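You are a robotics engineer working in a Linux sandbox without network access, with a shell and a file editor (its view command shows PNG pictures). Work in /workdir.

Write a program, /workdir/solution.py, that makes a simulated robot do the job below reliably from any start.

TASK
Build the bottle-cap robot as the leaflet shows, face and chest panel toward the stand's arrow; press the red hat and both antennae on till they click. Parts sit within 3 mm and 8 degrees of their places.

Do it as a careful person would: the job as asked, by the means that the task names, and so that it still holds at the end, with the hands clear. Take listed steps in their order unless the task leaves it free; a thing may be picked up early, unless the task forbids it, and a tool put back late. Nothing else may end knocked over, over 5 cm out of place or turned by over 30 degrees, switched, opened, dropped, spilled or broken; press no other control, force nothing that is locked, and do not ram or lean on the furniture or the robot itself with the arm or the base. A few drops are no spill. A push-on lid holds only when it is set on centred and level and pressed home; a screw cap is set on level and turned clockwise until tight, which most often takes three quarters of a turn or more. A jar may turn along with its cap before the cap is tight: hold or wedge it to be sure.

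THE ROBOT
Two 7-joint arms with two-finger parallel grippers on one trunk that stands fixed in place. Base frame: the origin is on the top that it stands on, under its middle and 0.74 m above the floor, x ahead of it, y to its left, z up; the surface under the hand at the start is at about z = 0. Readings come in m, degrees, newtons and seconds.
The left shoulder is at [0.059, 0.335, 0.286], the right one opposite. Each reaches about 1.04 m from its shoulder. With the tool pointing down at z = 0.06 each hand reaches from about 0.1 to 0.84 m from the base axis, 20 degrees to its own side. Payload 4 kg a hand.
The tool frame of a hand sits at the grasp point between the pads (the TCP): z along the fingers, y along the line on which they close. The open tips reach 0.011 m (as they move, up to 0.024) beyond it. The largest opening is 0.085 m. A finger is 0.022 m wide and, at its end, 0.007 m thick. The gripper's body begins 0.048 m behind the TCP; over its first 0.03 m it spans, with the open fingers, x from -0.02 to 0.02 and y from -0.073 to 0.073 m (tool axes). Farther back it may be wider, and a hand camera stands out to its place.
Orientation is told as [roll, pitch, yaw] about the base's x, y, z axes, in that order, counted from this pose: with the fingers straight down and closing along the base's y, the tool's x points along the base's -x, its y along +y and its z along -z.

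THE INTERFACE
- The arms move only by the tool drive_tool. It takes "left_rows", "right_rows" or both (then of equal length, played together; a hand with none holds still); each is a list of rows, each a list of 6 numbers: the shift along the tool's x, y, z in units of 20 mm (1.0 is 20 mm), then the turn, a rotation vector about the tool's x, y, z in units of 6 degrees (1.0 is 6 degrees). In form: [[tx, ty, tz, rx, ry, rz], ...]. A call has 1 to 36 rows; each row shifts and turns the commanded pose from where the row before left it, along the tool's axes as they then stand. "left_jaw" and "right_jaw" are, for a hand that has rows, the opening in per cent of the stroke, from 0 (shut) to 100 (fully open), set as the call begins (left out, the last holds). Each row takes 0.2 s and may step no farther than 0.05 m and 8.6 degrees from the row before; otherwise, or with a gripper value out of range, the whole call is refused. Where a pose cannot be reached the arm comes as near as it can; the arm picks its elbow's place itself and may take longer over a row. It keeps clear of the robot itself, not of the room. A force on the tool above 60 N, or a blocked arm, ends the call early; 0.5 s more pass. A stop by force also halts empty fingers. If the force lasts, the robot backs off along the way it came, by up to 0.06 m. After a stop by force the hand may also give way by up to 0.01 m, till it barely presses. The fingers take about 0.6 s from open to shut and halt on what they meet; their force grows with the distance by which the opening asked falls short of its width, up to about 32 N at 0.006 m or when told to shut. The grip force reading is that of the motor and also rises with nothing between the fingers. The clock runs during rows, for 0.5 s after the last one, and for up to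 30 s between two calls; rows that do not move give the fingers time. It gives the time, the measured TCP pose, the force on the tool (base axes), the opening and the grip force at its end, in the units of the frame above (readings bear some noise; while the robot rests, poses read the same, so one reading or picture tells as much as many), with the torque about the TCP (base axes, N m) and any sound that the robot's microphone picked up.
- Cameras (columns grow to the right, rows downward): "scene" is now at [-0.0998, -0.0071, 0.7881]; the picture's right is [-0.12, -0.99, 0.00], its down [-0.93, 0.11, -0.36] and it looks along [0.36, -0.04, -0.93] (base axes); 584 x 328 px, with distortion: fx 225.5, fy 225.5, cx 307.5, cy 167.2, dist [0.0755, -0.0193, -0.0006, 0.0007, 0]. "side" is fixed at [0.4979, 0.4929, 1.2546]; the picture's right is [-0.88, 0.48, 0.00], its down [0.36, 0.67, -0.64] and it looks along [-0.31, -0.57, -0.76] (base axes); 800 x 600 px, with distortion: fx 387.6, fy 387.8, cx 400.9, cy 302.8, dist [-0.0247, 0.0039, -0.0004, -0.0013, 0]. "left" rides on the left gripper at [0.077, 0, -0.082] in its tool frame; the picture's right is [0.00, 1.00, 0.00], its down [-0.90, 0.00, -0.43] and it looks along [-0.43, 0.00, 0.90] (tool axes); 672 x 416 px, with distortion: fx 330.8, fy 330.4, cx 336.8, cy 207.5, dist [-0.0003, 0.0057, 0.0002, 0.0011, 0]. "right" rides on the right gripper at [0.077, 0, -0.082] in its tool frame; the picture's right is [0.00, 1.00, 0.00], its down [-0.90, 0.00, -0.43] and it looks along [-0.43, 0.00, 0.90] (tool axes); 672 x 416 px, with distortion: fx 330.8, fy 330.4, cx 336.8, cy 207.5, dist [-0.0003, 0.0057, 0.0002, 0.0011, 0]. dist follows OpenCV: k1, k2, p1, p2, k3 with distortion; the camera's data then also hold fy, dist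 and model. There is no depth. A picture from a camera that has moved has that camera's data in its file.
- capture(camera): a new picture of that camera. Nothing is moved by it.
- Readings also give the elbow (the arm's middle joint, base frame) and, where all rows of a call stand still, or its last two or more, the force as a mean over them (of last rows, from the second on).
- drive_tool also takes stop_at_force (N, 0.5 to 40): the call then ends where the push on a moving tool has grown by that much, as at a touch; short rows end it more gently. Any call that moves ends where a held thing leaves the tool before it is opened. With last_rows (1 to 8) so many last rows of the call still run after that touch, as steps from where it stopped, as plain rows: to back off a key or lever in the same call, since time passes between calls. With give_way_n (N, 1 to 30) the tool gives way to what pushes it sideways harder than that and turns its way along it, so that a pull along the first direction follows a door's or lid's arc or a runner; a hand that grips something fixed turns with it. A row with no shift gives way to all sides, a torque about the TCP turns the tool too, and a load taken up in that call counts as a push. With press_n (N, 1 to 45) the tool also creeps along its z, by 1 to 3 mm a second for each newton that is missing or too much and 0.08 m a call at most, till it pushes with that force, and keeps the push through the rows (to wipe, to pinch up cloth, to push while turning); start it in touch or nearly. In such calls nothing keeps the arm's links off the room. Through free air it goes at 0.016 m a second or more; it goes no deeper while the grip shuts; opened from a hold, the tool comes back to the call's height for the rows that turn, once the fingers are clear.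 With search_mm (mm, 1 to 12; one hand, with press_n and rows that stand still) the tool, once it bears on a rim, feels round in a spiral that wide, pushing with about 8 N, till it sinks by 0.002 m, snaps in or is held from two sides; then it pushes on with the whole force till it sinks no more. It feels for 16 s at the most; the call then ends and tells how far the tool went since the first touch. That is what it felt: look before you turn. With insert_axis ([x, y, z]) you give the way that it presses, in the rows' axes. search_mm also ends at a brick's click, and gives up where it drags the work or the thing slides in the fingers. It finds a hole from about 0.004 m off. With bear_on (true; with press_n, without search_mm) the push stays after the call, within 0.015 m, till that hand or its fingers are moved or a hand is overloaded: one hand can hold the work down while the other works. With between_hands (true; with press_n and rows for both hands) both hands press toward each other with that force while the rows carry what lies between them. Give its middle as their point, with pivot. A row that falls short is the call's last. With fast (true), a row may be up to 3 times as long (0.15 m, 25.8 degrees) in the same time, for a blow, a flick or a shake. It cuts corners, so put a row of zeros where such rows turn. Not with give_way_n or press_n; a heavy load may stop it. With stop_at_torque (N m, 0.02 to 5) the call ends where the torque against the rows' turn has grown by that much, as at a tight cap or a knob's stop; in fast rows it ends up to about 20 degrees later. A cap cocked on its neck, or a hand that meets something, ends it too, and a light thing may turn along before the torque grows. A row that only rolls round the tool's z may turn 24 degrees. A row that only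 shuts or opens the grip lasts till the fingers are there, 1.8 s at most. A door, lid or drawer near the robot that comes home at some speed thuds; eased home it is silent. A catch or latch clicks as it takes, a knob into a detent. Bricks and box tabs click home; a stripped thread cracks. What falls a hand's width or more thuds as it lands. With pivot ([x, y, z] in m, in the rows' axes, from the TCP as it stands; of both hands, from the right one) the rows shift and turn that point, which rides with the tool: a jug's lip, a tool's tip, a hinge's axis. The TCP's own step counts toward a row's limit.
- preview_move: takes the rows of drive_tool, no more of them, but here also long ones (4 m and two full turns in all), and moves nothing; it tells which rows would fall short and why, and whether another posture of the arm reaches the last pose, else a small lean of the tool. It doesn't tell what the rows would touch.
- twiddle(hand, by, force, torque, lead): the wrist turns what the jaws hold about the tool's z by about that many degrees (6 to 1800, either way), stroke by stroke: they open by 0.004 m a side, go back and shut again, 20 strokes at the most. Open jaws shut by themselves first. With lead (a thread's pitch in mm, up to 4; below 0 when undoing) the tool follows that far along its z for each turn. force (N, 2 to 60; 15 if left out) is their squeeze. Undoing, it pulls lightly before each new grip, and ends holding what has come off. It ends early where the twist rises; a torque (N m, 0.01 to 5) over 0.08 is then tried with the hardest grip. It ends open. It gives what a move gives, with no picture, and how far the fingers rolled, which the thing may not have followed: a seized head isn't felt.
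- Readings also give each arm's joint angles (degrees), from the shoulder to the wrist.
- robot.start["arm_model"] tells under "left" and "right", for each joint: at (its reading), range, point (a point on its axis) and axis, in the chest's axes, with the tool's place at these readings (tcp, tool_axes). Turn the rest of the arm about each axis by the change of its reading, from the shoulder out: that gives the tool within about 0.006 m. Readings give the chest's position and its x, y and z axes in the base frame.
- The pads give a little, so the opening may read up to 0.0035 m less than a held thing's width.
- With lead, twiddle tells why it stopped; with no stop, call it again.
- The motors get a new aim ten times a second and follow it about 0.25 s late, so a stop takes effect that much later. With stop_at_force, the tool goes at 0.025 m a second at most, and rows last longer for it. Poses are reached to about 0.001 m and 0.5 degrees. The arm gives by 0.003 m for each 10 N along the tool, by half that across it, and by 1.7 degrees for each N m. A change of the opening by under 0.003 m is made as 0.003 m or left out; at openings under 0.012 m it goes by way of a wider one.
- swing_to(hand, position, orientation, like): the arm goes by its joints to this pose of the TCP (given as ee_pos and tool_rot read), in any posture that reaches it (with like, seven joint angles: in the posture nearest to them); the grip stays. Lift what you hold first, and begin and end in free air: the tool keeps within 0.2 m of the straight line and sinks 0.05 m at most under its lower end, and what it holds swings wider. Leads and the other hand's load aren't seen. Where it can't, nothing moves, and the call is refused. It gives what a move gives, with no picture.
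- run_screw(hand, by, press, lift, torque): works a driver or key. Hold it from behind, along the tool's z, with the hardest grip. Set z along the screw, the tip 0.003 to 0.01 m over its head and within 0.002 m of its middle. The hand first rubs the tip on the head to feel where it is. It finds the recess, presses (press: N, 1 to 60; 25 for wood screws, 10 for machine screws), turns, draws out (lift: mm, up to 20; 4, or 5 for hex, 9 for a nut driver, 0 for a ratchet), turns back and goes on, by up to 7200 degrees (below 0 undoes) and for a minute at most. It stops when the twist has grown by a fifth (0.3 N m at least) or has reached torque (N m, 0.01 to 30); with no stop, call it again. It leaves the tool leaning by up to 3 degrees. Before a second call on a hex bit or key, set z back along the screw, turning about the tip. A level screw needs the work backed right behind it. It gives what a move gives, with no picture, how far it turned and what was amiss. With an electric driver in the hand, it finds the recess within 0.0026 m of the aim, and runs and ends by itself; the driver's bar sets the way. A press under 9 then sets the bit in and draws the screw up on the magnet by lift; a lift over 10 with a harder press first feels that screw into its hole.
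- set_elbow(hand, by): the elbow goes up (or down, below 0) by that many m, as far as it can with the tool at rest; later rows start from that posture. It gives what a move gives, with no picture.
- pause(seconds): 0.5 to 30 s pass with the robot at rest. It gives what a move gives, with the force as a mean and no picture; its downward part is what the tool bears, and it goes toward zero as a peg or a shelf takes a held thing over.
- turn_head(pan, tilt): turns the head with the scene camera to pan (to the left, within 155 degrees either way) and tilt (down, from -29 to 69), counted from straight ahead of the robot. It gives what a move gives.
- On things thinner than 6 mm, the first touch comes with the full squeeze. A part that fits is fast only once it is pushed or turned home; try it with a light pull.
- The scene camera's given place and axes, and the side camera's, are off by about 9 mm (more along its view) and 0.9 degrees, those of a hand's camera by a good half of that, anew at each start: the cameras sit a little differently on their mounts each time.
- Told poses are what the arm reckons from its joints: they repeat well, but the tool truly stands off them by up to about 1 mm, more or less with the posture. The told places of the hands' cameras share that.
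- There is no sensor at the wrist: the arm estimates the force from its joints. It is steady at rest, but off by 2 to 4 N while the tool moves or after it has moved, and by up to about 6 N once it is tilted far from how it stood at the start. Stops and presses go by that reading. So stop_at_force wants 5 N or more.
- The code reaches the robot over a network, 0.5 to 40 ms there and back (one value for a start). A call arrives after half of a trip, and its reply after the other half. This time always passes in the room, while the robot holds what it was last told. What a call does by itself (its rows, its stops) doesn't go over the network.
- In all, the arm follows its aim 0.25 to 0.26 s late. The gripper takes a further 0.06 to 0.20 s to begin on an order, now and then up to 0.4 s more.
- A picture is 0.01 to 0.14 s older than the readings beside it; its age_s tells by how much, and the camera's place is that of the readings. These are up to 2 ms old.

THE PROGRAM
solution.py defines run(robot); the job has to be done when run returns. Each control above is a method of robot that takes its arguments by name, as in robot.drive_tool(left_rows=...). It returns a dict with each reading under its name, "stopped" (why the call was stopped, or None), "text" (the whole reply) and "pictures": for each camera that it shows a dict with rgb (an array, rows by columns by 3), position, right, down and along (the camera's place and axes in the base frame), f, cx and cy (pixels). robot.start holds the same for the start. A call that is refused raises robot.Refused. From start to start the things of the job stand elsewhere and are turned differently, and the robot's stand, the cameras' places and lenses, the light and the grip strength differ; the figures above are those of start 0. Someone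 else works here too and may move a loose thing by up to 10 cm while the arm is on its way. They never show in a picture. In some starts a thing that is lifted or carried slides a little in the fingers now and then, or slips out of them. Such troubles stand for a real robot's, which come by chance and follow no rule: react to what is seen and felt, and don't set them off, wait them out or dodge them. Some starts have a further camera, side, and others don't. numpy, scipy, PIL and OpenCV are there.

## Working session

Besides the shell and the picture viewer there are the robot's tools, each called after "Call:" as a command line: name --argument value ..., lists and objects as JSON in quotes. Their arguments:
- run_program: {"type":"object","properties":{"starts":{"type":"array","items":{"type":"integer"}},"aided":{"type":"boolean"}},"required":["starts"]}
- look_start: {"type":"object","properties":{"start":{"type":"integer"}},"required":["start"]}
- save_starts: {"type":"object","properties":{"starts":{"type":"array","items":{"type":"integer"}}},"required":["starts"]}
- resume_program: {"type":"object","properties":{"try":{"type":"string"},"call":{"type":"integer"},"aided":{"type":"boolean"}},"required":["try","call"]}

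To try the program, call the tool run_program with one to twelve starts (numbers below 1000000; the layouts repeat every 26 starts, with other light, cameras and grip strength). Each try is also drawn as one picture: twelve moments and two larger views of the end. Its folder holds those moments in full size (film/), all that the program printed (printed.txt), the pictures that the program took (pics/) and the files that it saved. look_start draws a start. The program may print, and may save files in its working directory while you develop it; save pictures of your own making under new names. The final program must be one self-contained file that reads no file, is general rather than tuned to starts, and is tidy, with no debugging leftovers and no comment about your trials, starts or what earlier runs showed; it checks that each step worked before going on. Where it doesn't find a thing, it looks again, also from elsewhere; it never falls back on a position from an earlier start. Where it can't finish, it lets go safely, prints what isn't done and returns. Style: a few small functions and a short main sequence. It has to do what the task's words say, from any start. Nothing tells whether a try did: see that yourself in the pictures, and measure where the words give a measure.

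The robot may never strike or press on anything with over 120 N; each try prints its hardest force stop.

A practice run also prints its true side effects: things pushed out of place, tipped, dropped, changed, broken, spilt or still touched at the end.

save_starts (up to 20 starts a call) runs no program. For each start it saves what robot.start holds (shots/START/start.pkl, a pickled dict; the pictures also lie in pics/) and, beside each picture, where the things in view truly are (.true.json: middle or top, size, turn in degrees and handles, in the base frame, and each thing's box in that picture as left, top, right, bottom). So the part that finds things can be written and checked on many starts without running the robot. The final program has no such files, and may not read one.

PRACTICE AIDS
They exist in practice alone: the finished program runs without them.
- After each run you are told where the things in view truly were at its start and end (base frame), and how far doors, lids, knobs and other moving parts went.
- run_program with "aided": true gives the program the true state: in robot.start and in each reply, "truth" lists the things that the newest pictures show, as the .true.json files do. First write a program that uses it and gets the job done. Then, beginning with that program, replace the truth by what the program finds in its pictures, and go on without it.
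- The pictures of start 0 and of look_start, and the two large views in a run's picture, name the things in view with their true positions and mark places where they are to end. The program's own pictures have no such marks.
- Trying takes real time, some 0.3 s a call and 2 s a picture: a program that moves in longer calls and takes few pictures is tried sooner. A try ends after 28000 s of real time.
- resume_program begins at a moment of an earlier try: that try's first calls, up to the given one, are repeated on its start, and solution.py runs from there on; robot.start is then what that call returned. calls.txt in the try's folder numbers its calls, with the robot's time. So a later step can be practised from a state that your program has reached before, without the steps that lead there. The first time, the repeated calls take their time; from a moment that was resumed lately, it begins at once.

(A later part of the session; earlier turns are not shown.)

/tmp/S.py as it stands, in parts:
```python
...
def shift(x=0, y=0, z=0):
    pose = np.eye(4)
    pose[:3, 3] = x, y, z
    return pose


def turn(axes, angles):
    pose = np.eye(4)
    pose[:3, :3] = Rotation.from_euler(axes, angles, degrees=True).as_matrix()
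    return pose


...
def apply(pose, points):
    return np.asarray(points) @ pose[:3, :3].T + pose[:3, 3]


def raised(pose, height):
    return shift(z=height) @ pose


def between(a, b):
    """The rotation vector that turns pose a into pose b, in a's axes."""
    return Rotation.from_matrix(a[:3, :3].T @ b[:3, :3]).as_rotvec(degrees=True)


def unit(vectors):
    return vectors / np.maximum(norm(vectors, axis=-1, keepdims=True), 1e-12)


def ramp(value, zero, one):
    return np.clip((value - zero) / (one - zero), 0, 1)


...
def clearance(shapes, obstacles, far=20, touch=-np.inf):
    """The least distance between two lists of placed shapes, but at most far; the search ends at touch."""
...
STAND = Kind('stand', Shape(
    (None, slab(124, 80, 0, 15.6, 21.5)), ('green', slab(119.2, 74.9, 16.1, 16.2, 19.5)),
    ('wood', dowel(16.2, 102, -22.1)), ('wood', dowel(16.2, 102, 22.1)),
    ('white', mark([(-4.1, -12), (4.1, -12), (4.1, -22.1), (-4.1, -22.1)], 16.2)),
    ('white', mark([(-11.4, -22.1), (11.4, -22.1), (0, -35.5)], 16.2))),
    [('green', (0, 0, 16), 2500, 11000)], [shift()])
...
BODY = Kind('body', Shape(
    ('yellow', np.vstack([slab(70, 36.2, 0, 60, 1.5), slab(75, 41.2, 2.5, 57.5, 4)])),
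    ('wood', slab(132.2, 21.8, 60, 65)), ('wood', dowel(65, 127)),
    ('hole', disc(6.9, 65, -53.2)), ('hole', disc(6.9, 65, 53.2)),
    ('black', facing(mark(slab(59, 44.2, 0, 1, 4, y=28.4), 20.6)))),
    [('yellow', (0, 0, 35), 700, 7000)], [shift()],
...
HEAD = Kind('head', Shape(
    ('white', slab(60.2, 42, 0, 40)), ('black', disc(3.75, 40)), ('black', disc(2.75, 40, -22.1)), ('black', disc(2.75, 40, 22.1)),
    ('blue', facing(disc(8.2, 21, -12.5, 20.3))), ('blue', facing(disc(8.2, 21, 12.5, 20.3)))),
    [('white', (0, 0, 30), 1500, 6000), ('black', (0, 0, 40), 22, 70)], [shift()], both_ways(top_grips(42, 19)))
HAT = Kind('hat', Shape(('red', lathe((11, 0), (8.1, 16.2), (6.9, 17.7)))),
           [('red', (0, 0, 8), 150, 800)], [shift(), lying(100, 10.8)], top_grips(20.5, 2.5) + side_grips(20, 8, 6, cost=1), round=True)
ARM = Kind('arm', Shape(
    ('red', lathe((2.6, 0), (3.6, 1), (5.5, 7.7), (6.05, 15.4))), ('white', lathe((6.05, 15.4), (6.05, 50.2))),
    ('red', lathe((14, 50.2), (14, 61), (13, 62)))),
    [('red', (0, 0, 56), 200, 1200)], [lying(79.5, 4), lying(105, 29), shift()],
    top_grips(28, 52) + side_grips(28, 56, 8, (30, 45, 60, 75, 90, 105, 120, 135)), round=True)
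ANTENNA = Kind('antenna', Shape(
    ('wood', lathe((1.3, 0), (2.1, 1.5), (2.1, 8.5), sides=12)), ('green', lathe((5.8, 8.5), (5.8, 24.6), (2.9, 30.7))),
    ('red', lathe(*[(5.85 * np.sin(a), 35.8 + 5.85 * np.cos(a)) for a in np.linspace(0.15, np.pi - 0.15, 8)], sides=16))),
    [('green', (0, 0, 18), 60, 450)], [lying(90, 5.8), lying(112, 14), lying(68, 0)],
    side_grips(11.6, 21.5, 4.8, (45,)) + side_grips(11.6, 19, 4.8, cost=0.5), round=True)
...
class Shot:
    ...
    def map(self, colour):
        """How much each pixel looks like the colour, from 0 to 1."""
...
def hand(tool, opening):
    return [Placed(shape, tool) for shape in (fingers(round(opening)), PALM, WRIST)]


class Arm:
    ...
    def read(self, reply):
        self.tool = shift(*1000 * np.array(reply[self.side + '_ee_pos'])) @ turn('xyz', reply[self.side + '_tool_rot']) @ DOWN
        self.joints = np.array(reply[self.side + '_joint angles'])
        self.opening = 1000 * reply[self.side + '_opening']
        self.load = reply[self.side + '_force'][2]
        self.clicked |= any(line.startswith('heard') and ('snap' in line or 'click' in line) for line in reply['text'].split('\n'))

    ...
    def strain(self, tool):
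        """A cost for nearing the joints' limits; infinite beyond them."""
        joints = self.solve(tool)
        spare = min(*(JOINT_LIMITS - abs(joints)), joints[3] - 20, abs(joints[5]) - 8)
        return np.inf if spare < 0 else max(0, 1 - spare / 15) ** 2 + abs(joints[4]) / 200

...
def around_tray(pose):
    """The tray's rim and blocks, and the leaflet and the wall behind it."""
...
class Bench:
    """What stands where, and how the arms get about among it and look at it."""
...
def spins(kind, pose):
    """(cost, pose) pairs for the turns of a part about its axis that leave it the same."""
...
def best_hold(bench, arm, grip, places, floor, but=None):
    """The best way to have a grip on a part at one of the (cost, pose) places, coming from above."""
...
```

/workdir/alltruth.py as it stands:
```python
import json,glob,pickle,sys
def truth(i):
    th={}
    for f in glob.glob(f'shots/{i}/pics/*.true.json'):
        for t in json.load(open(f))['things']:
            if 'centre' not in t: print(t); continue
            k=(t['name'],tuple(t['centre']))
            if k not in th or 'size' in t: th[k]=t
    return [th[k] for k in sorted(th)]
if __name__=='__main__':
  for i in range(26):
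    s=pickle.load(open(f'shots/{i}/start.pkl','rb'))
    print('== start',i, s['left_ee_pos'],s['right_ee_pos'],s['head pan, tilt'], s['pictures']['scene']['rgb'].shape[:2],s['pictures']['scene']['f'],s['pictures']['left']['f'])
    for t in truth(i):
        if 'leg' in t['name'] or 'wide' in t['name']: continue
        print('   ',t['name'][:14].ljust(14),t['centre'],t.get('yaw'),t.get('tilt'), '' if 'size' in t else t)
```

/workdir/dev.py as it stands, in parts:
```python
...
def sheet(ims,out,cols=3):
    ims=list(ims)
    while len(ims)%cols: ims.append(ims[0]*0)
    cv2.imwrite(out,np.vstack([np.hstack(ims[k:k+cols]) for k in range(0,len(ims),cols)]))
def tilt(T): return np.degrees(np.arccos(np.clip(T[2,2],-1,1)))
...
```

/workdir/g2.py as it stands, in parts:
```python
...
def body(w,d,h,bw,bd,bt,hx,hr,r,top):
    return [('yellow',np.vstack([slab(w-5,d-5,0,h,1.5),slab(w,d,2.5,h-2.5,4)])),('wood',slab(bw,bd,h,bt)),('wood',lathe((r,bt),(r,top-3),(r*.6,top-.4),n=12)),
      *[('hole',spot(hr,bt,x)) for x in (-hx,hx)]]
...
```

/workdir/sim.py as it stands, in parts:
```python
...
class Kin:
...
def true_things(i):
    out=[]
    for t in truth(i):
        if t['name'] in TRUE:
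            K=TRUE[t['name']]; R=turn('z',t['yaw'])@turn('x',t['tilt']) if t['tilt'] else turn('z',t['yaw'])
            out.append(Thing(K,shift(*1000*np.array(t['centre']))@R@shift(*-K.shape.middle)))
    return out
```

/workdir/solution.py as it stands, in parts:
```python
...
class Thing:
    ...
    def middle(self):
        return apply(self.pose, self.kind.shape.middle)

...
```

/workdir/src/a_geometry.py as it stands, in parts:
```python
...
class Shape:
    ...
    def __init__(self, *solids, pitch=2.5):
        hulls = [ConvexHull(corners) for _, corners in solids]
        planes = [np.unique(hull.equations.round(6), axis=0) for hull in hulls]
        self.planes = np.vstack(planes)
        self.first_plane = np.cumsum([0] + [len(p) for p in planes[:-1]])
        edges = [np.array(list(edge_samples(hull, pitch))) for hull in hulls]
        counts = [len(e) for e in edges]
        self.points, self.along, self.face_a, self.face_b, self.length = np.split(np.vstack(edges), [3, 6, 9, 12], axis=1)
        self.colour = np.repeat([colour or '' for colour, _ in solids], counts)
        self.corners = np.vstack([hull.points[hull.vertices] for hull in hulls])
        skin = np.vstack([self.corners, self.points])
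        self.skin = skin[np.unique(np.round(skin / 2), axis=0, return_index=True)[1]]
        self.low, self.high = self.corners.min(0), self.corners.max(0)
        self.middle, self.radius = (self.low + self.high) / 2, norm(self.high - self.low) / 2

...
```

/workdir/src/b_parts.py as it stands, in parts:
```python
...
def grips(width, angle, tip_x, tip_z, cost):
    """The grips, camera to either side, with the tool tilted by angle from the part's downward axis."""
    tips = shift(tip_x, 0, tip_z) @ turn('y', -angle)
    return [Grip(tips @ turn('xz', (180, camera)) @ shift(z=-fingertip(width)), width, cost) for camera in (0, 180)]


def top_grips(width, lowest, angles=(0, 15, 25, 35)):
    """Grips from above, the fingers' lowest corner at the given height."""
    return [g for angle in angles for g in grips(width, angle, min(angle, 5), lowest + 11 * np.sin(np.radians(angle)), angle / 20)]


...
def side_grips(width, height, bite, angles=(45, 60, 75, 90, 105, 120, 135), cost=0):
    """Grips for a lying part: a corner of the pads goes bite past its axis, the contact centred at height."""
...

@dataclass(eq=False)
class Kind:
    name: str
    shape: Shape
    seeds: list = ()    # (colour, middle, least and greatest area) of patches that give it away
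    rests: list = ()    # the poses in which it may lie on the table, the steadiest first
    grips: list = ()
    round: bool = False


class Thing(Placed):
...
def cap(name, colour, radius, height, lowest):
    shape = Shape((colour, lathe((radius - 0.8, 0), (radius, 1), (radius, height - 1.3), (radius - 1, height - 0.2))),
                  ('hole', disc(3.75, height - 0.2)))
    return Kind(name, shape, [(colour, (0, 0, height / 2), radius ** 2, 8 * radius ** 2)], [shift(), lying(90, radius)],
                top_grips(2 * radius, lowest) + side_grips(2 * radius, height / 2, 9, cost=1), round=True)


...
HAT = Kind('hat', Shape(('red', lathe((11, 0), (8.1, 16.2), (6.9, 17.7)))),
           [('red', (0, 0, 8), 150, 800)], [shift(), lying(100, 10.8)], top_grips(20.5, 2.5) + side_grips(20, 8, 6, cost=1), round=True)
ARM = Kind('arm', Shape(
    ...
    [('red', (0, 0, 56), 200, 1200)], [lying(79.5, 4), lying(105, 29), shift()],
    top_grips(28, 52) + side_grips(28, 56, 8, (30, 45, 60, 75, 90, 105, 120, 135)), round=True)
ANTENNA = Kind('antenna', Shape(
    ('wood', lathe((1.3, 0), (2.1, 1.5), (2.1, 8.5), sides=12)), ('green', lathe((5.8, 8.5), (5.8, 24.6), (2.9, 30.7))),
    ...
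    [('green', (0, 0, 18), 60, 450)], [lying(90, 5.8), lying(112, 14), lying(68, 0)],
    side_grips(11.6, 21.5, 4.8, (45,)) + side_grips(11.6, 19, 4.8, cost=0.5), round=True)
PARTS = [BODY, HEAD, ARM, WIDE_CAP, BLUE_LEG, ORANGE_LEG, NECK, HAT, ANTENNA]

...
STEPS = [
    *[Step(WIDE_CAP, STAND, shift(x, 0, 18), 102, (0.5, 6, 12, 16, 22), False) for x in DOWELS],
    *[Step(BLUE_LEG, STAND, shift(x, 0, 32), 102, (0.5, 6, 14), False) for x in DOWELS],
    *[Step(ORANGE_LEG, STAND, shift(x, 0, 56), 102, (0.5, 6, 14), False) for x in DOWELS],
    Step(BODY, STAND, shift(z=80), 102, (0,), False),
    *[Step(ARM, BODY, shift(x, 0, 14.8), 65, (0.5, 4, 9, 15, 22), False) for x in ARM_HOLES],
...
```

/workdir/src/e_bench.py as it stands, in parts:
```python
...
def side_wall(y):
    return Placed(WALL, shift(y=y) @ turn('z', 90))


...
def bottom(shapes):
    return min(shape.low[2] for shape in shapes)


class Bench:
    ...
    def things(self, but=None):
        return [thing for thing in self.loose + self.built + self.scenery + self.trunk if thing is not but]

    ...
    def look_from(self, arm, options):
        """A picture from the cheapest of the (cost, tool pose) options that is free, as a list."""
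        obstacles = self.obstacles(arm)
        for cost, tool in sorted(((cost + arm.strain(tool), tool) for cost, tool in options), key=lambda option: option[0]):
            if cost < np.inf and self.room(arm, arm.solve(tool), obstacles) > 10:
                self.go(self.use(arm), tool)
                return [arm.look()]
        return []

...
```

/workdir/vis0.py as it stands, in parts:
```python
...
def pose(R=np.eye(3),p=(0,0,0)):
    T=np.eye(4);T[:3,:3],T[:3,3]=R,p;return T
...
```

```bash
cd /workdir && (timeout 280 python3 t6.py 0 1 2 3 4 5 6 7 8 9 10 11 12 > /tmp/a.txt & timeout 280 python3 t6.py 13 14 15 16 17 18 19 20 21 22 23 24 25 > /tmp/b.txt; wait; cat /tmp/a.txt /tmp/b.txt | sed 's/wid:.*bod:/bod:/; s/nec:[^ ]* //')
```

```text
0 7s bod:r1.7(15,15,d0) arm:r3.6(30,30,d15) arm:l6.4(15,75,d15) head ROUND [ 334. -382.   24.] yaw -89.0 tilt 0.0 None hat:r3.8(25,25,d3) ant:r4.4(45,45,d4) ant:l5.1(45,45,d5)
1 17s bod:r1.8(15,15,d-0) arm:r3.6(45,45,d22) arm ROUND [ 287. -532.   14.] yaw -153.0 tilt 79.0 6.4 right head ROUND [ 382. -500.   24.] yaw -90.0 tilt 0.0 None hat:r3.4(25,25,d3) antenna ROUND [ 179. -397.    6.] yaw -175.0 tilt 90.0 3.4 right antenna ROUND [ 322. -390.   10.] yaw 6.0 tilt 90.0 None
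2 19s bod:r1.8(15,15,d0) arm:r3.7(45,45,d22) arm ROUND [ 242. -381.   14.] yaw -77.0 tilt 80.0 None head ROUND [ 382. -500.   24.] yaw -90.0 tilt 0.0 None hat:r2.3(0,0,d3) ant:r4.7(45,45,d4) ant:l11.3(15,75,d4nN) ROUND [ 321. -359.   10.] yaw 102.0 tilt 90.0 None
3 8s bod:r1.6(15,15,d0) arm:r3.5(45,45,d22) arm ROUND [  88. -457.   10.] yaw 124.0 tilt 79.0 5.8 right head ROUND [ 332. -550.   24.] yaw -90.0 tilt 0.0 None hat:r2.8(0,0,d3) antenna ROUND [ 259. -437.   10.] yaw -152.0 tilt 90.0 None antenna ROUND [ 262. -560.   10.] yaw -24.0 tilt 90.0 2.3 right
4 19s bod:r2.0(0,0,d0) arm:r3.7(45,45,d22) arm:r10.3(4,75,d9N) ROUND [ 250. -589.   14.] yaw 166.0 tilt 79.0 None head ROUND [ 332. -550.   24.] yaw -90.0 tilt 0.0 None ant:r6.8(15,75,d4)
5 10s bod:r1.7(15,15,d0) arm:r3.8(30,30,d15) arm:l5.2(19,60,d15) head ROUND [ 332. -350.   24.] yaw -90.0 tilt 0.0 None hat:r6.0(35,35,d3) antenna ROUND [ 189. -306.   10.] yaw 64.0 tilt 90.0 None antenna ROUND [ 253. -380.   10.] yaw 137.0 tilt 90.0 3.3 right
6 5s bod:r1.9(0,0,d0) arm:r3.6(45,45,d22) head ROUND [ 326. -570.   24.] yaw -96.0 tilt 0.0 None hat:r2.8(0,0,d3)
7 21s bod:r1.7(15,15,d0) arm:r3.9(30,30,d15) arm ROUND [ 265. -415.   14.] yaw -1.0 tilt 79.0 None head ROUND [ 331. -374.   24.] yaw -93.0 tilt 0.0 None hat:l3.4(0,0,d3) antenna ROUND [ 204. -349.   10.] yaw -123.0 tilt 90.0 7.7 left antenna ROUND [ 274. -329.   10.] yaw 177.0 tilt 90.0 None
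8 7s bod:r1.8(15,15,d0) arm:r3.6(30,30,d15) arm ROUND [ 303. -412.   14.] yaw 151.0 tilt 80.0 None head ROUND [ 391. -510.   24.] yaw -89.0 tilt 0.0 None hat:r2.7(0,0,d3) ant:l6.7(45,45,d4)
9 5s bod:r1.6(15,15,d0) arm:r3.4(45,45,d22) head ROUND [ 330. -560.   24.] yaw -93.0 tilt 0.0 None ant:r5.0(45,45,d4) ant:r5.8(45,45,d4)
10 4s bod:r1.7(15,15,d-0) arm:r3.4(45,45,d22) head ROUND [ 336. -574.   24.] yaw -93.0 tilt 0.0 None hat:r2.6(0,0,d3)
11 31s bod:r1.7(15,15,d0) arm:r3.8(30,30,d22) arm:r4.3(49,30,d15) head ROUND [ 332. -350.   24.] yaw -90.0 tilt 0.0 None hat ROUND [ 188. -364.   13.] yaw 83.0 tilt 0.0 None antenna ROUND [ 145. -212.    6.] yaw -103.0 tilt 90.0 None antenna ROUND [ 271. -274.   10.] yaw -32.0 tilt 90.0 3.6 left
12 2s ora:r2.2(0,0,d0) bod:r1.7(15,15,d0) head ROUND [ 329. -566.   24.] yaw -93.0 tilt 0.0 None ant:r6.8(0,90,d4N) ant:r9.4(15,75,d4N) ROUND [ 259. -536.   10.] yaw -35.0 tilt 90.0 3.6 right
13 18s bod:r1.7(15,15,d0) arm:r3.9(30,30,d15) arm ROUND [ 160. -270.   17.] yaw -128.0 tilt 97.0 6.7 left head ROUND [ 332. -350.   24.] yaw -90.0 tilt 0.0 None hat:l4.5(25,25,d3) antenna ROUND [ 223. -351.   10.] yaw -36.0 tilt 90.0 None ant:l6.8(15,75,d4)
14 8s bod:r1.7(15,15,d0) arm:r3.6(45,45,d22) arm ROUND [ 161. -382.   18.] yaw 155.0 tilt 99.0 11.4 right head ROUND [ 332. -350.   24.] yaw -90.0 tilt 0.0 None hat:r3.5(25,25,d3) ant:r4.2(45,45,d4) antenna ROUND [ 162. -216.    6.] yaw 65.0 tilt 90.0 None
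15 10s bod:r1.7(15,15,d0) arm:l4.5(30,30,d15) arm ROUND [ 214. -230.   14.] yaw 145.0 tilt 79.0 None head ROUND [ 330. -350.   24.] yaw -91.0 tilt 0.0 None hat:r3.2(15,15,d3) ant:r4.5(45,45,d4) antenna ROUND [ 160. -302.   11.] yaw 85.0 tilt 110.0 None
16 12s bod:r1.7(15,15,d0) arm:r3.6(45,45,d22) arm:r4.0(34,45,d22) head ROUND [ 336. -362.   24.] yaw -93.0 tilt 0.0 None hat:r3.7(15,15,d3) antenna ROUND [ 224. -244.   10.] yaw -46.0 tilt 90.0 None antenna ROUND [ 280. -254.   10.] yaw -153.0 tilt 90.0 2.8 right
17 7s bod:r1.7(15,15,d0) arm:l4.9(75,75,d15) arm:r5.9(44,35,d9) head ROUND [ 332. -550.   24.] yaw -90.0 tilt 0.0 None hat:r2.2(0,0,d3) antenna ROUND [ 199. -562.   10.] yaw 88.0 tilt 90.0 None
18 7s bod:r1.6(15,15,d0) arm:r3.3(45,45,d22) arm ROUND [ 162. -507.   10.] yaw -100.0 tilt 80.0 None head ROUND [ 332. -558.   24.] yaw -91.0 tilt 0.0 None ant:r5.3(45,45,d4) antenna ROUND [ 245. -496.   10.] yaw -156.0 tilt 90.0 None
19 6s bod:r1.7(15,15,d0) arm:r3.6(45,45,d22) arm:r7.1(15,75,d15) head ROUND [ 382. -500.   24.] yaw -90.0 tilt 0.0 None hat:r3.7(35,35,d3) ant:r6.1(45,45,d4)
20 11s bod:r1.7(15,15,d-0) arm:r4.3(30,30,d15) arm ROUND [ 179. -564.   22.] yaw 174.0 tilt 108.0 5.0 right head ROUND [ 332. -550.   24.] yaw -90.0 tilt 0.0 None hat:r2.7(15,15,d3)
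21 5s bod:r1.7(15,15,d0) arm:r3.4(30,30,d15) head ROUND [ 332. -550.   24.] yaw -90.0 tilt 0.0 None ant:r5.3(45,45,d4)
22 13s bod:r1.6(15,15,d0) arm:r3.6(45,45,d22) arm:r6.7(19,60,d15n) head ROUND [ 332. -550.   24.] yaw -90.0 tilt 0.0 None antenna ROUND [ 246. -586.   10.] yaw 111.0 tilt 90.0 None ant:r4.6(45,45,d4)
23 5s bod:r2.0(0,0,d0) arm:r3.4(30,30,d15) arm:r7.9(4,90,d9N) head ROUND [ 332. -550.   24.] yaw -90.0 tilt 0.0 None
24 10s bod:r1.7(15,15,d0) arm:r3.7(45,45,d22) arm:r6.5(33,60,d15) head ROUND [ 332. -350.   24.] yaw -90.0 tilt 0.0 None hat:l2.9(0,0,d3) antenna ROUND [ 104. -253.    6.] yaw 57.0 tilt 90.0 3.3 left antenna ROUND [ 198. -278.   10.] yaw 80.0 tilt 90.0 None
25 6s bod:r1.7(15,15,d0) arm:r3.4(30,30,d15) head ROUND [ 332. -550.   24.] yaw -90.0 tilt 0.0 None hat:r4.0(15,15,d3) antenna ROUND [ 270. -499.   10.] yaw 108.0 tilt 90.0 4.3 right
```

```bash
cd /workdir && python3 - <<'EOF'
p='src/a_geometry.py'; s=open(p).read()
s=s.replace("        planes = [np.unique(hull.equations.round(6), axis=0) for hull in hulls]\n",
"""        boxes = [np.c_[np.r_[np.eye(3), -np.eye(3)], np.r_[-hull.max_bound, hull.min_bound]] for hull in hulls]
        planes = [np.unique(np.r_[hull.equations, box].round(6), axis=0) for hull, box in zip(hulls, boxes)]
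""")
open(p,'w').write(s)
EOF
(timeout 280 python3 t6.py 0 1 2 3 4 5 6 7 8 9 10 11 12 > /tmp/a.txt & timeout 280 python3 t6.py 13 14 15 16 17 18 19 20 21 22 23 24 25 > /tmp/b.txt; wait; head -1 /tmp/a.txt; cat /tmp/a.txt /tmp/b.txt | sed 's/wid:.*bod:[^ ]* //; s/nec:[^ ]* //; s/hea:r[12][^ ]* //')
```

```text
0 5s wid:l3.2(0,0,d16) wid:l3.4(15,15,d12) blu:r2.0(0,0,d0) blu:r2.4(0,0,d0) ora:r2.2(0,0,d0) ora:l2.7(25,25,d0) bod:r1.7(15,15,d0) arm:l2.7(0,0,d4) arm:r4.3(20,60,d15) nec:l2.6(0,0,d4) hea:r1.6(0,0,d-0) hat:r3.8(25,25,d3) ant:r4.4(45,45,d4) ant:l5.1(45,45,d5)
0 5s arm:l2.7(0,0,d4) arm:r4.3(20,60,d15) hat:r3.8(25,25,d3) ant:r4.4(45,45,d4) ant:l5.1(45,45,d5)
1 6s arm:r2.8(15,15,d9) arm ROUND [ 287. -532.   14.] yaw -153.0 tilt 79.0 8.0 right hat:r3.4(25,25,d3) antenna ROUND [ 179. -397.    6.] yaw -175.0 tilt 90.0 3.4 right antenna ROUND [ 322. -390.   10.] yaw 6.0 tilt 90.0 2.7 right
2 5s arm:r2.8(15,15,d9) arm ROUND [ 242. -381.   14.] yaw -77.0 tilt 80.0 None hat:r2.3(0,0,d3) ant:r4.7(45,45,d4) ant:r7.3(0,90,d4n)
3 7s arm:r3.2(25,25,d9) arm ROUND [  88. -457.   10.] yaw 124.0 tilt 79.0 5.8 right hat:r2.8(0,0,d3) antenna ROUND [ 259. -437.   10.] yaw -152.0 tilt 90.0 None antenna ROUND [ 262. -560.   10.] yaw -24.0 tilt 90.0 3.3 right
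4 4s arm:r2.9(30,30,d0) arm:r6.8(4,75,d15) ant:r6.8(15,75,d4)
5 7s arm:r2.6(0,0,d4) arm:r4.4(36,45,d0) hat:r6.0(35,35,d3) antenna ROUND [ 189. -306.   10.] yaw 64.0 tilt 90.0 None antenna ROUND [ 253. -380.   10.] yaw 137.0 tilt 90.0 3.8 left
6 3s arm:r2.9(30,30,d0) hat:r2.8(0,0,d3)
7 6s arm:l2.7(0,0,d4) arm ROUND [ 265. -415.   14.] yaw -1.0 tilt 79.0 None hat:l3.4(0,0,d3) antenna ROUND [ 204. -349.   10.] yaw -123.0 tilt 90.0 7.7 left antenna ROUND [ 274. -329.   10.] yaw 177.0 tilt 90.0 3.6 left
8 5s arm:r2.8(15,15,d9) arm ROUND [ 303. -412.   14.] yaw 151.0 tilt 80.0 None hat:r2.7(0,0,d3) ant:l5.9(45,45,d4)
9 4s arm:r3.2(15,15,d9) ant:r5.0(45,45,d4) ant:r5.2(45,45,d4)
10 3s arm:r3.1(15,15,d9) hat:r2.5(0,0,d3)
11 16s arm:r2.6(0,0,d4) arm:r3.7(49,30,d0) hat ROUND [ 188. -364.   13.] yaw 83.0 tilt 0.0 None ant:r6.3(15,75,d4) antenna ROUND [ 145. -212.    6.] yaw -103.0 tilt 90.0 5.2 left
12 0s ora:r2.2(0,0,d0) bod:r1.7(15,15,d0) ant:r5.3(0,90,d4) ant:r6.7(15,75,d4)
13 5s arm:r2.6(0,0,d4) arm ROUND [ 160. -270.   17.] yaw -128.0 tilt 97.0 6.7 left hat:r4.4(35,35,d3) ant:r6.5(15,75,d4) antenna ROUND [ 223. -351.   10.] yaw -36.0 tilt 90.0 7.5 left
14 6s arm:r2.6(0,0,d4) arm ROUND [ 161. -382.   18.] yaw 155.0 tilt 99.0 8.1 right hat:r3.5(25,25,d3) ant:r4.2(45,45,d4) antenna ROUND [ 162. -216.    6.] yaw 65.0 tilt 90.0 None
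15 8s arm:r2.5(0,0,d4) arm ROUND [ 214. -230.   14.] yaw 145.0 tilt 79.0 None hat:r3.2(15,15,d3) ant:r3.7(45,45,d4) antenna ROUND [ 160. -302.   11.] yaw 85.0 tilt 110.0 None
16 6s arm:r2.5(0,0,d4) arm:r3.8(34,45,d22) hat:r3.6(15,15,d3) ant:l5.6(0,90,d4) antenna ROUND [ 224. -244.   10.] yaw -46.0 tilt 90.0 None
17 5s arm:r3.3(25,25,d9) arm:r5.2(44,35,d9) hat:r2.2(0,0,d3) antenna ROUND [ 199. -562.   10.] yaw 88.0 tilt 90.0 None
18 6s arm:r3.3(25,25,d9) arm ROUND [ 162. -507.   10.] yaw -100.0 tilt 80.0 None ant:r5.3(45,45,d4) antenna ROUND [ 245. -496.   10.] yaw -156.0 tilt 90.0 None
19 4s arm:r2.8(15,15,d9) arm:r7.1(15,75,d15) hat:r3.6(35,35,d3) ant:r5.4(45,45,d4)
20 4s arm:r3.4(25,25,d9) arm:r5.6(50,60,d1) hat:r2.7(15,15,d3)
21 3s arm:r2.7(45,45,d0) ant:r3.8(45,45,d4)
22 14s arm:r3.2(25,25,d9) arm:r5.7(34,45,d22n) antenna ROUND [ 246. -586.   10.] yaw 111.0 tilt 90.0 None ant:r4.6(45,45,d4)
23 4s arm:r2.7(45,45,d0) arm:r3.7(19,75,d15) hea:r1.5(0,0,d-0)
24 7s arm:r2.6(0,0,d4) arm:r6.5(33,60,d15) hat:l2.9(0,0,d3) ant:l5.7(45,45,d4) antenna ROUND [ 198. -278.   10.] yaw 80.0 tilt 90.0 None
25 4s arm:r2.8(45,45,d0) hat:r3.9(15,15,d3) ant:r5.5(0,90,d4)
```

```bash
cd /workdir && cat > t8.py <<'EOF'
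from sim import *
cases=[(2,242),(3,259),(5,189),(7,265),(8,303),(11,188),(14,162),(15,214),(15,160),(16,224),(17,199),(18,162),(18,245),(22,246),(24,198),(13,223)]
ims=[]
for i,x0 in cases:
    R=Kin(i); b=Bench(R)
    T=true_things(i); b.built=[x for x in T if x.kind is STAND]; body=[x for x in T if x.kind is BODY][0]
    th=[x for x in T if abs(x.middle[0]-x0)<1 and x.kind in (ARM,HAT,ANTENNA)][0]
    b.loose=[x for x in T if x.kind in {ARM:(HEAD,HAT,ANTENNA),HAT:(ANTENNA,),ANTENNA:()}[th.kind]]
    b.scenery=around_tray(body.pose@shift(62,-48))
    im=np.full((400,400,3),255,np.uint8)
    for t,c in [(b.scenery[0],(0,120,200)),(b.trunk[0],(90,90,90))]+[(t,(0,160,0)) for t in b.loose]+[(th,(0,0,255))]:
        for p in t.skin: cv2.circle(im,(int(200-(p[1]-th.middle[1])*2.5),int(200-(p[0]-th.middle[0])*2.5)),1,c,-1)
    res=[(best_hold(b,a,g,spins(th.kind,th.pose),th.low[2],th).cost,a.side) for a in b.arms for g in th.kind.grips]
    cv2.putText(im,'%d %s %.1f %s'%(i,th.kind.name,*min(res)),(5,20),0,.7,(0,0,0),2); cv2.rectangle(im,(0,0),(399,399),(0,0,0),1); ims.append(im)
sheet(ims,'v/a.png',4)
EOF
python3 t8.py
```

```text
(no output)
```

View /workdir/v/a.png

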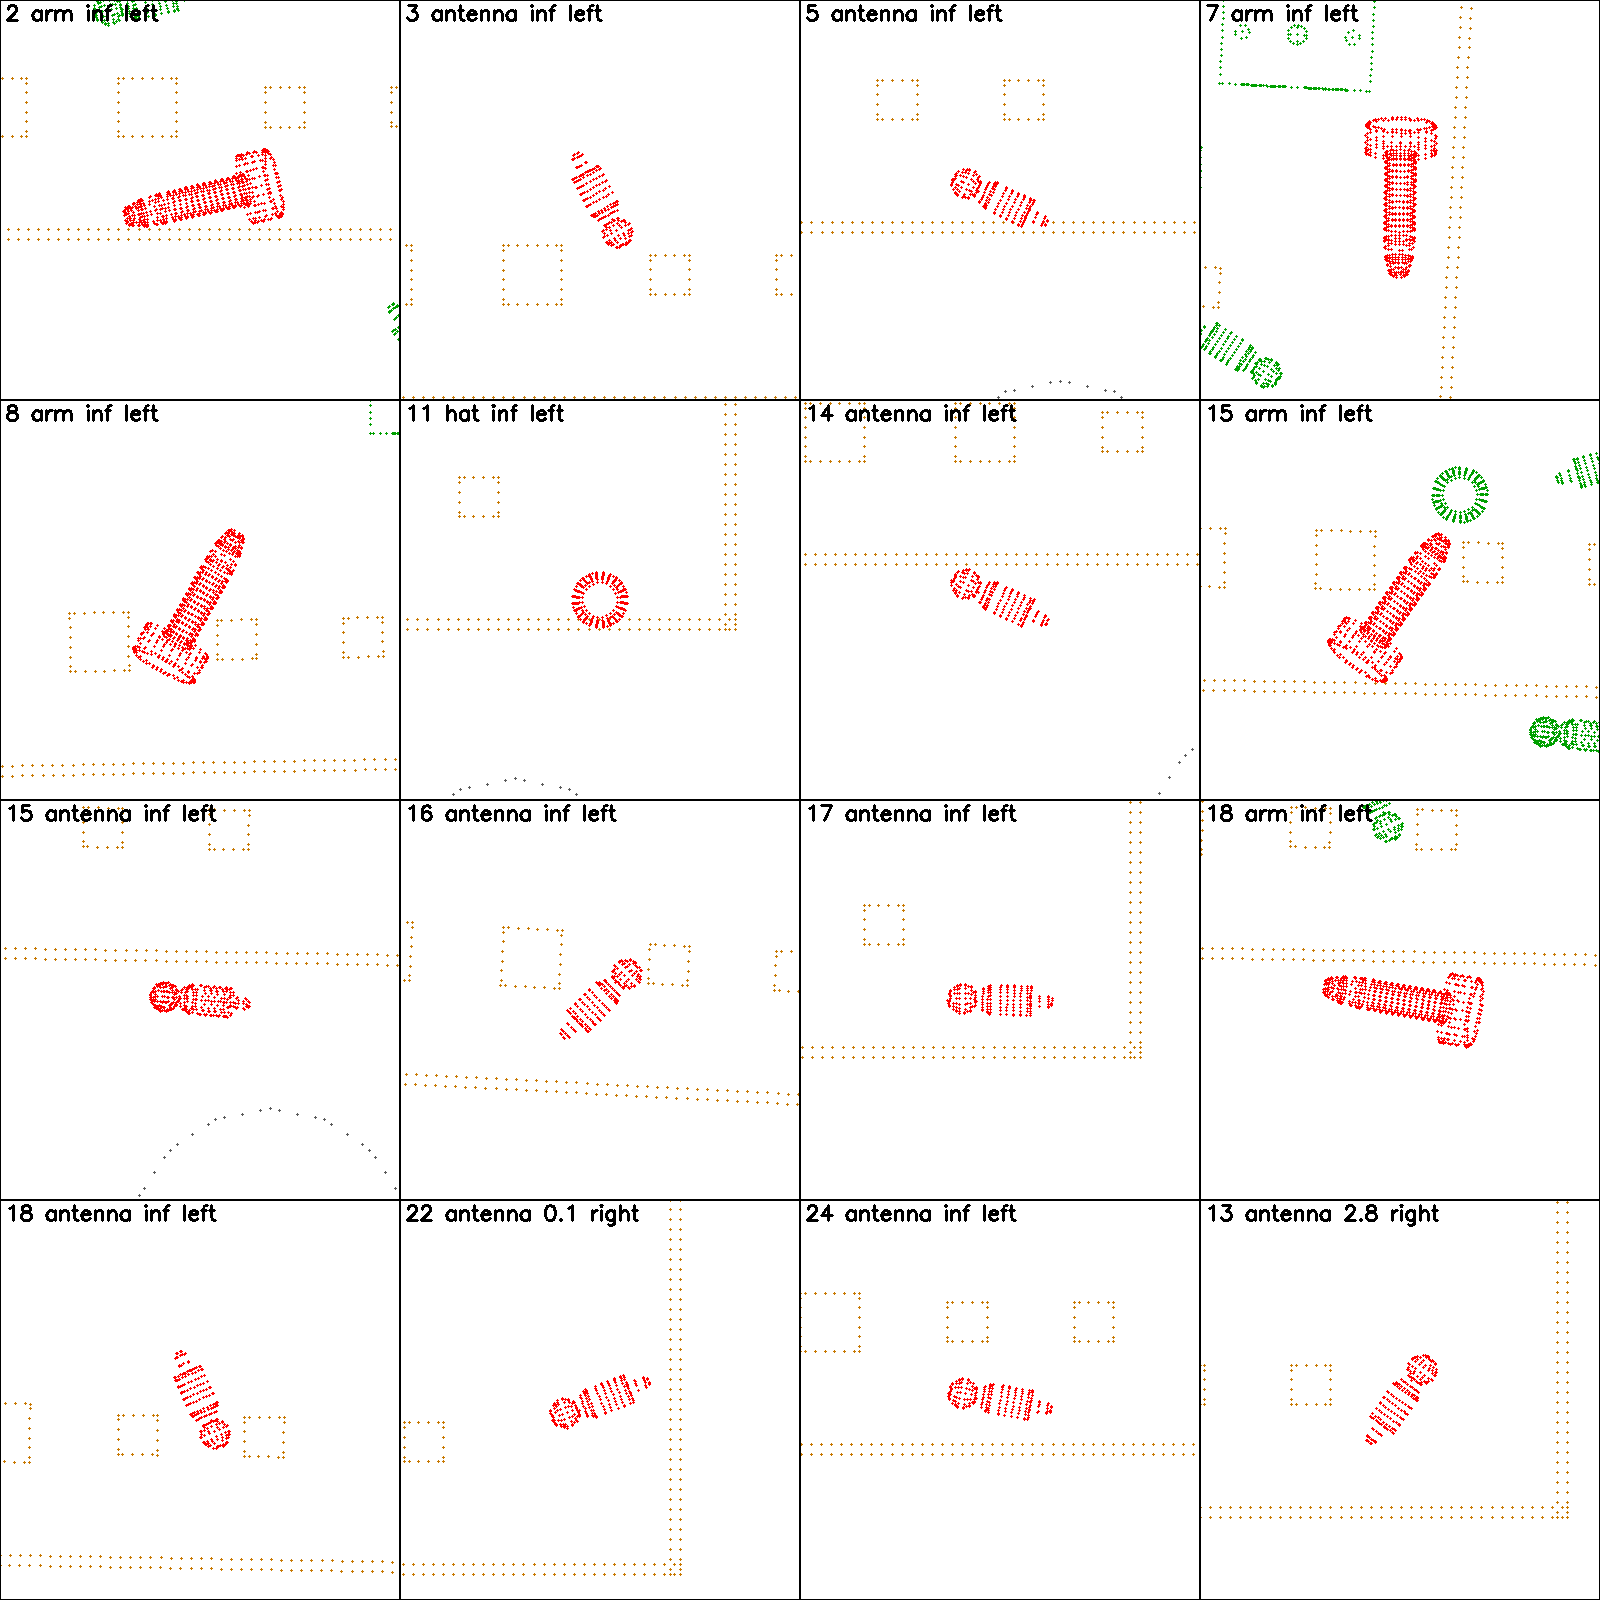

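```bash
cd /workdir && python3 - <<'EOF'
p='src/b_parts.py'; s=open(p).read()
s=s.replace('''@dataclass(eq=False)
class Kind:''','''def end_grips(length):
    """Grips that take a lying part by its two ends, in the middle of the pads or near a corner."""
    across = shift(z=length / 2) @ turn('x', 90)
    return [g._replace(pose=across @ g.pose) for aside in (0, -8, 8) for g in grips(length, 90, 3, aside, 1 + abs(aside) / 16)]


@dataclass(eq=False)
class Kind:''')
s=s.replace("    grips: list = ()\n","    grips: list = ()\n    rescues: list = ()  # further grips, good enough to get it out of a tight spot\n")
s=s.replace("top_grips(20.5, 2.5) + side_grips(20, 8, 6, cost=1), round=True)",
 "top_grips(20.5, 2.5) + grips(20.5, 0, 6, 2.5, 0.5) + top_grips(19, 7, cost=1) + side_grips(20, 8, 6, cost=1),\n           top_grips(18, 11.5, cost=1) + side_grips(20, 8, 2.5, cost=1) + end_grips(17.7), round=True)")
s=s.replace("(30, 45, 60, 75, 90, 105, 120, 135)), round=True)",
 "(30, 45, 60, 75, 90, 105, 120, 135)),\n    side_grips(28, 56, 2.5) + end_grips(62) + [g for height in (18, 28, 37) for g in side_grips(12, height, 3, cost=1)], round=True)")
s=s.replace("side_grips(11.6, 19, 4.8, cost=0.5), round=True)",
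 "side_grips(11.6, 19, 4.8, cost=0.5),\n    end_grips(41.6) + [g for height in (10, 19, 37) for g in side_grips(11.6, height, 3, cost=1)] + side_grips(4.2, -1, 3, (90,), 2), round=True)")
s=s.replace("def top_grips(width, lowest, angles=(0, 15, 25, 35)):","def top_grips(width, lowest, cost=0):")
s=s.replace("[g for angle in angles for g in grips(width, angle, min(angle, 5), lowest + 11 * np.sin(np.radians(angle)), angle / 20)]",
 "[g for angle in (0, 15, 25, 35) for g in grips(width, angle, min(angle, 5), lowest + 11 * np.sin(np.radians(angle)), cost + angle / 20)]")
s=s.replace("side_grips(2 * radius, height / 2, 9, cost=1), round=True)","side_grips(2 * radius, height / 2, 9, cost=1), end_grips(height), round=True)")
open(p,'w').write(s)
EOF
cat > src/f_plan.py <<'EOF'
# ---------------------------------------------------------------- choosing grips

Hold = namedtuple('Hold', 'cost tool opening')
Plan = namedtuple('Plan', 'cost thing arm grip take put')
NO_HOLD, NO_PLAN = Hold(np.inf, None, None), Plan(np.inf, *[None] * 5)


def by_cost(options):
    return sorted(options, key=lambda option: option[0])


def spins(kind, pose):
    """(cost, pose) pairs for the turns of a part about its axis that leave it the same."""
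    if not kind.round:
        return [(0, pose)]
    if abs(pose[2, 2]) > 0.9:
        return [(0, pose @ turn('z', angle)) for angle in range(0, 360, 15)]
    down = np.degrees(np.arctan2(-pose[2, 1], -pose[2, 0]))
    return [(abs(angle) / 15, pose @ turn('z', down + angle)) for angle in range(-45, 46, 15)]


def best_hold(bench, arm, grip, places, floor, but=None, limit=np.inf):
    """The best way to have a grip on a part at one of the (cost, pose) places, coming from above."""
    options, obstacles = [], bench.obstacles(arm, but)
    for cost, pose in places:
        tool = pose @ grip.pose
        if cost < limit and tool[2, 2] < 0.1 and bottom(hand(tool, grip.width)) > floor + 0.3:
            cost += max(arm.strain(raised(tool, lift)) for lift in (0, 40, 90))
            cost += 3 * ramp(unit(tool[:3, :3] @ (-0.6, 0, 0.8))[2], -0.8, 0)   # the camera sees best from above
            cost += 2 * sum(norm(tool[:3, 3] - t[:3, 3]) < 20 and norm(between(tool, t)) < 20 for t in bench.failed)
            options += [Hold(cost + extra, tool, grip.width + slack) for slack, extra in ((14, 0), (8, 0.7), (4, 2))]
    best = NO_HOLD
    for option in by_cost(options):
        if option.cost >= min(best.cost, limit):
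            break
        room = clearance(hand(option.tool, option.opening) + hand(option.tool, grip.width)[:1], obstacles, 6, 0.5)
        if room > 0.5:
            best = by_cost([best, option._replace(cost=option.cost + (6 - room) ** 2 / 10)])[0]
    return best


def takes(bench, thing, grips, limit=np.inf):
    """The ways to take a part, as plans that still lack its setting down."""
    plans = []
    for grip, arm in product(grips, bench.arms):
        cost = grip.cost + norm(thing.middle - arm.shoulder) / 300
        take = best_hold(bench, arm, grip, spins(thing.kind, thing.pose), thing.low[2], thing, limit - cost)
        if take.cost < np.inf:
            plans.append(Plan(cost + take.cost, thing, arm, grip, take, None))
    return plans


def best_plan(bench, plans, places, floor=0):
    """The best of the plans, completed by setting the part at one of the places."""
    best = NO_PLAN
    for plan in by_cost(plans):
        if plan.cost < best.cost:
            put = best_hold(bench, plan.arm, plan.grip, places, floor, plan.thing, best.cost - plan.cost)
            best = by_cost([best, plan._replace(cost=plan.cost + put.cost, put=put)])[0]
    return best


def seats(step, base):
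    return [(drop / 10, pose) for drop in step.drops for _, pose in spins(step.kind, base.pose @ step.seat @ shift(z=drop))]


def clear_spots(bench, thing):
    """The part, laid at free places on the tray in all directions."""
    kind, tray = thing.kind, bench.scenery[0].pose
    rest = shift(*-apply(kind.rests[0], kind.shape.middle)[:2], 4) @ kind.rests[0]
    for y, x, yaw in product((20, 50), (-40, 30, -100, 100), range(0, 360, 45)):
        there = Thing(kind, tray @ shift(x, y) @ turn('z', yaw) @ rest)
        if clearance([there], bench.things(thing)) > 15:
            yield there


def way_round(bench, thing, places):
    """A plan to lay a part down where it can then be taken well."""
    kind, best = thing.kind, (np.inf, NO_PLAN)
    plans = by_cost(takes(bench, thing, [*kind.grips, *kind.rescues]))[:8]
    for there in clear_spots(bench, thing):
        plan = best_plan(bench, plans, spins(kind, raised(there.pose, 1)), 4)
        if plan.cost < np.inf:
            after = best_plan(bench, takes(bench, there, kind.grips, 4), places).cost
            best = by_cost([best, (min(after, 12) + plan.cost - plans[0].cost, plan)])[0]
            if best[0] < 6.5:
                break
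    return best[1]


EOF
sed -i 's/sorted(((cost + arm.strain(tool), tool) for cost, tool in options), key=lambda option: option\[0\])/by_cost((cost + arm.strain(tool), tool) for cost, tool in options)/' src/e_bench.py
cat > t6.py <<'EOF'
from sim import *
for i in map(int,sys.argv[1:]):
    R=Kin(i); b=Bench(R); t=time.time()
    T=true_things(i); b.built=[x for x in T if x.kind is STAND]; body=[x for x in T if x.kind is BODY][0]; b.loose=[x for x in T if x.kind is not STAND]
    b.scenery=around_tray(body.pose@shift(62,-48)); b.ceiling=14; b.wall=side_wall(max([450]+[x.middle[1]+190 for x in b.loose]))
    out=[]
    for st in STEPS:
        base=[x for x in b.built if x.kind is st.base][0]; c=[x for x in b.loose if x.kind is st.kind]
        if c:
            pl=seats(st,base); p=best_plan(b,[q for x in c for q in takes(b,x,st.kind.grips)],pl); txt=''; th=p.thing or c[0]
            if p.cost>8:
                w=way_round(b,th,pl); txt=' ROUND %s %s'%(th.middle.round(),'%.1f %s w%.0f g%.1f'%(w.cost,w.arm.side,w.grip.width,w.take.cost) if w.arm else 'NONE')
            if p.cost<np.inf:
                drop=(inv(base.pose@st.seat)@p.put.tool@inv(p.grip.pose))[2,3]
                out.append('%s:%s%.1f(%.0f,%.0f,d%.0f%s)'%(st.kind.name[:3],p.arm.side[0],p.cost,180-tilt(p.take.tool),180-tilt(p.put.tool),drop,'n'*int(p.take.opening<p.grip.width+7)+'N'*int(p.put.opening<p.grip.width+7))+txt)
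            else: out.append(st.kind.name+txt)
            b.loose.remove(th)
        b.built.append(Thing(st.kind,base.pose@st.seat))
    print(i,'%.0fs'%(time.time()-t),' '.join(out),flush=True)
EOF
(timeout 500 python3 t6.py 0 1 2 3 4 5 6 7 8 9 10 11 12 > /tmp/a.txt & timeout 500 python3 t6.py 13 14 15 16 17 18 19 20 21 22 23 24 25 > /tmp/b.txt; wait; head -1 /tmp/a.txt; cat /tmp/a.txt /tmp/b.txt | sed 's/wid:.*bod:[^ ]* //; s/nec:[^ ]* //; s/hea:r[12][^ ]* //; s/[a-z]*:[lr][1-5]\.[^ ]*//g')
```

```text
0 3s wid:l3.2(0,0,d16) wid:l3.4(15,15,d12) blu:r2.0(0,0,d0) blu:r2.4(0,0,d0) ora:r2.2(0,0,d0) ora:r3.4(15,15,d0) bod:r1.7(15,15,d0) arm:l2.4(0,0,d4) arm:r4.4(20,60,d15) nec:l2.4(0,0,d4) hea:r1.6(0,0,d-0) hat:l5.3(25,25,d2) ant:r6.3(45,45,d4) ant:l6.9(45,45,d5)
0 3s    ant:r6.3(45,45,d4) ant:l6.9(45,45,d5)
1 23s  arm ROUND [ 287. -532.   14.] 3.3 right w28 g1.2  antenna ROUND [ 179. -397.    6.] 6.7 right w12 g2.0 ant:r8.7(15,75,d5N) ROUND [ 322. -390.   10.] 3.3 right w12 g0.8
2 5s  arm ROUND [ 242. -381.   14.] 4.0 right w28 g2.4  ant:r6.5(45,45,d4) ant:r8.7(0,90,d4) ROUND [ 321. -359.   10.] 3.5 right w42 g0.8
3 22s  arm ROUND [  88. -457.   10.] 4.6 right w28 g1.1  ant:r11.7(15,75,d4N) ROUND [ 262. -560.   10.] 2.8 right w42 g0.3 antenna ROUND [ 259. -437.   10.] 4.8 right w12 g0.9
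4 4s  arm:r8.6(4,75,d15) ROUND [ 250. -589.   14.] 2.9 right w28 g0.6 ant:r7.4(15,75,d4)
5 8s    ant:l10.1(15,75,d4N) ROUND [ 253. -380.   10.] 3.7 left w12 g0.1 antenna ROUND [ 189. -306.   10.] NONE
6 3s  
7 5s  arm ROUND [ 265. -415.   14.] 4.3 right w28 g1.6  antenna ROUND [ 204. -349.   10.] 6.6 left w12 g2.5 antenna ROUND [ 274. -329.   10.] 3.8 left w12 g0.1
8 4s  arm ROUND [ 303. -412.   14.] 3.2 right w62 g0.1  ant:l7.7(45,45,d4)
9 3s  ant:r6.9(45,45,d4) ant:r6.7(45,45,d4)
10 3s  
11 6s   hat:r8.2(25,25,d2) ROUND [ 188. -364.   13.] 5.2 left w18 g1.0 ant:r6.4(15,75,d4) antenna ROUND [ 145. -212.    6.] 3.1 left w42 g0.0
12 1s   ant:r6.5(15,75,d4) ant:r7.7(0,90,d4)
13 5s  arm ROUND [ 160. -270.   17.] 6.1 right w12 g1.5 hat:l6.6(25,25,d3) ant:r6.6(15,75,d4) antenna ROUND [ 223. -351.   10.] 4.0 left w42 g0.5
14 4s  arm ROUND [ 161. -382.   18.] 5.7 right w28 g2.1  ant:r6.0(45,45,d4) antenna ROUND [ 162. -216.    6.] 7.6 left w4 g2.8
15 18s  arm ROUND [ 214. -230.   14.] NONE   antenna ROUND [ 160. -302.   11.] 6.4 right w12 g3.5
16 4s    ant:l6.2(0,90,d4) antenna ROUND [ 224. -244.   10.] NONE
17 11s  arm:r6.7(44,35,d4)  antenna ROUND [ 199. -562.   10.] 3.4 right w42 g0.7
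18 14s  arm ROUND [ 162. -507.   10.] 4.0 right w28 g2.1 ant:r7.1(45,45,d4) antenna ROUND [ 245. -496.   10.] 5.3 right w4 g0.9
19 4s  arm:r6.3(15,75,d15)  ant:r6.7(45,45,d4)
20 3s  arm:r7.4(50,60,d1) 
21 3s  
22 13s   ant:r10.2(0,90,d4) ROUND [ 246. -586.   10.] 3.0 right w12 g0.2 ant:r6.4(45,45,d4)
23 3s  arm:r6.1(19,75,d0) 
24 4s  arm:r6.4(33,60,d15)  ant:l7.5(45,45,d4) antenna ROUND [ 198. -278.   10.] 6.0 left w42 g2.7
25 3s   ant:r7.8(0,90,d4)
```

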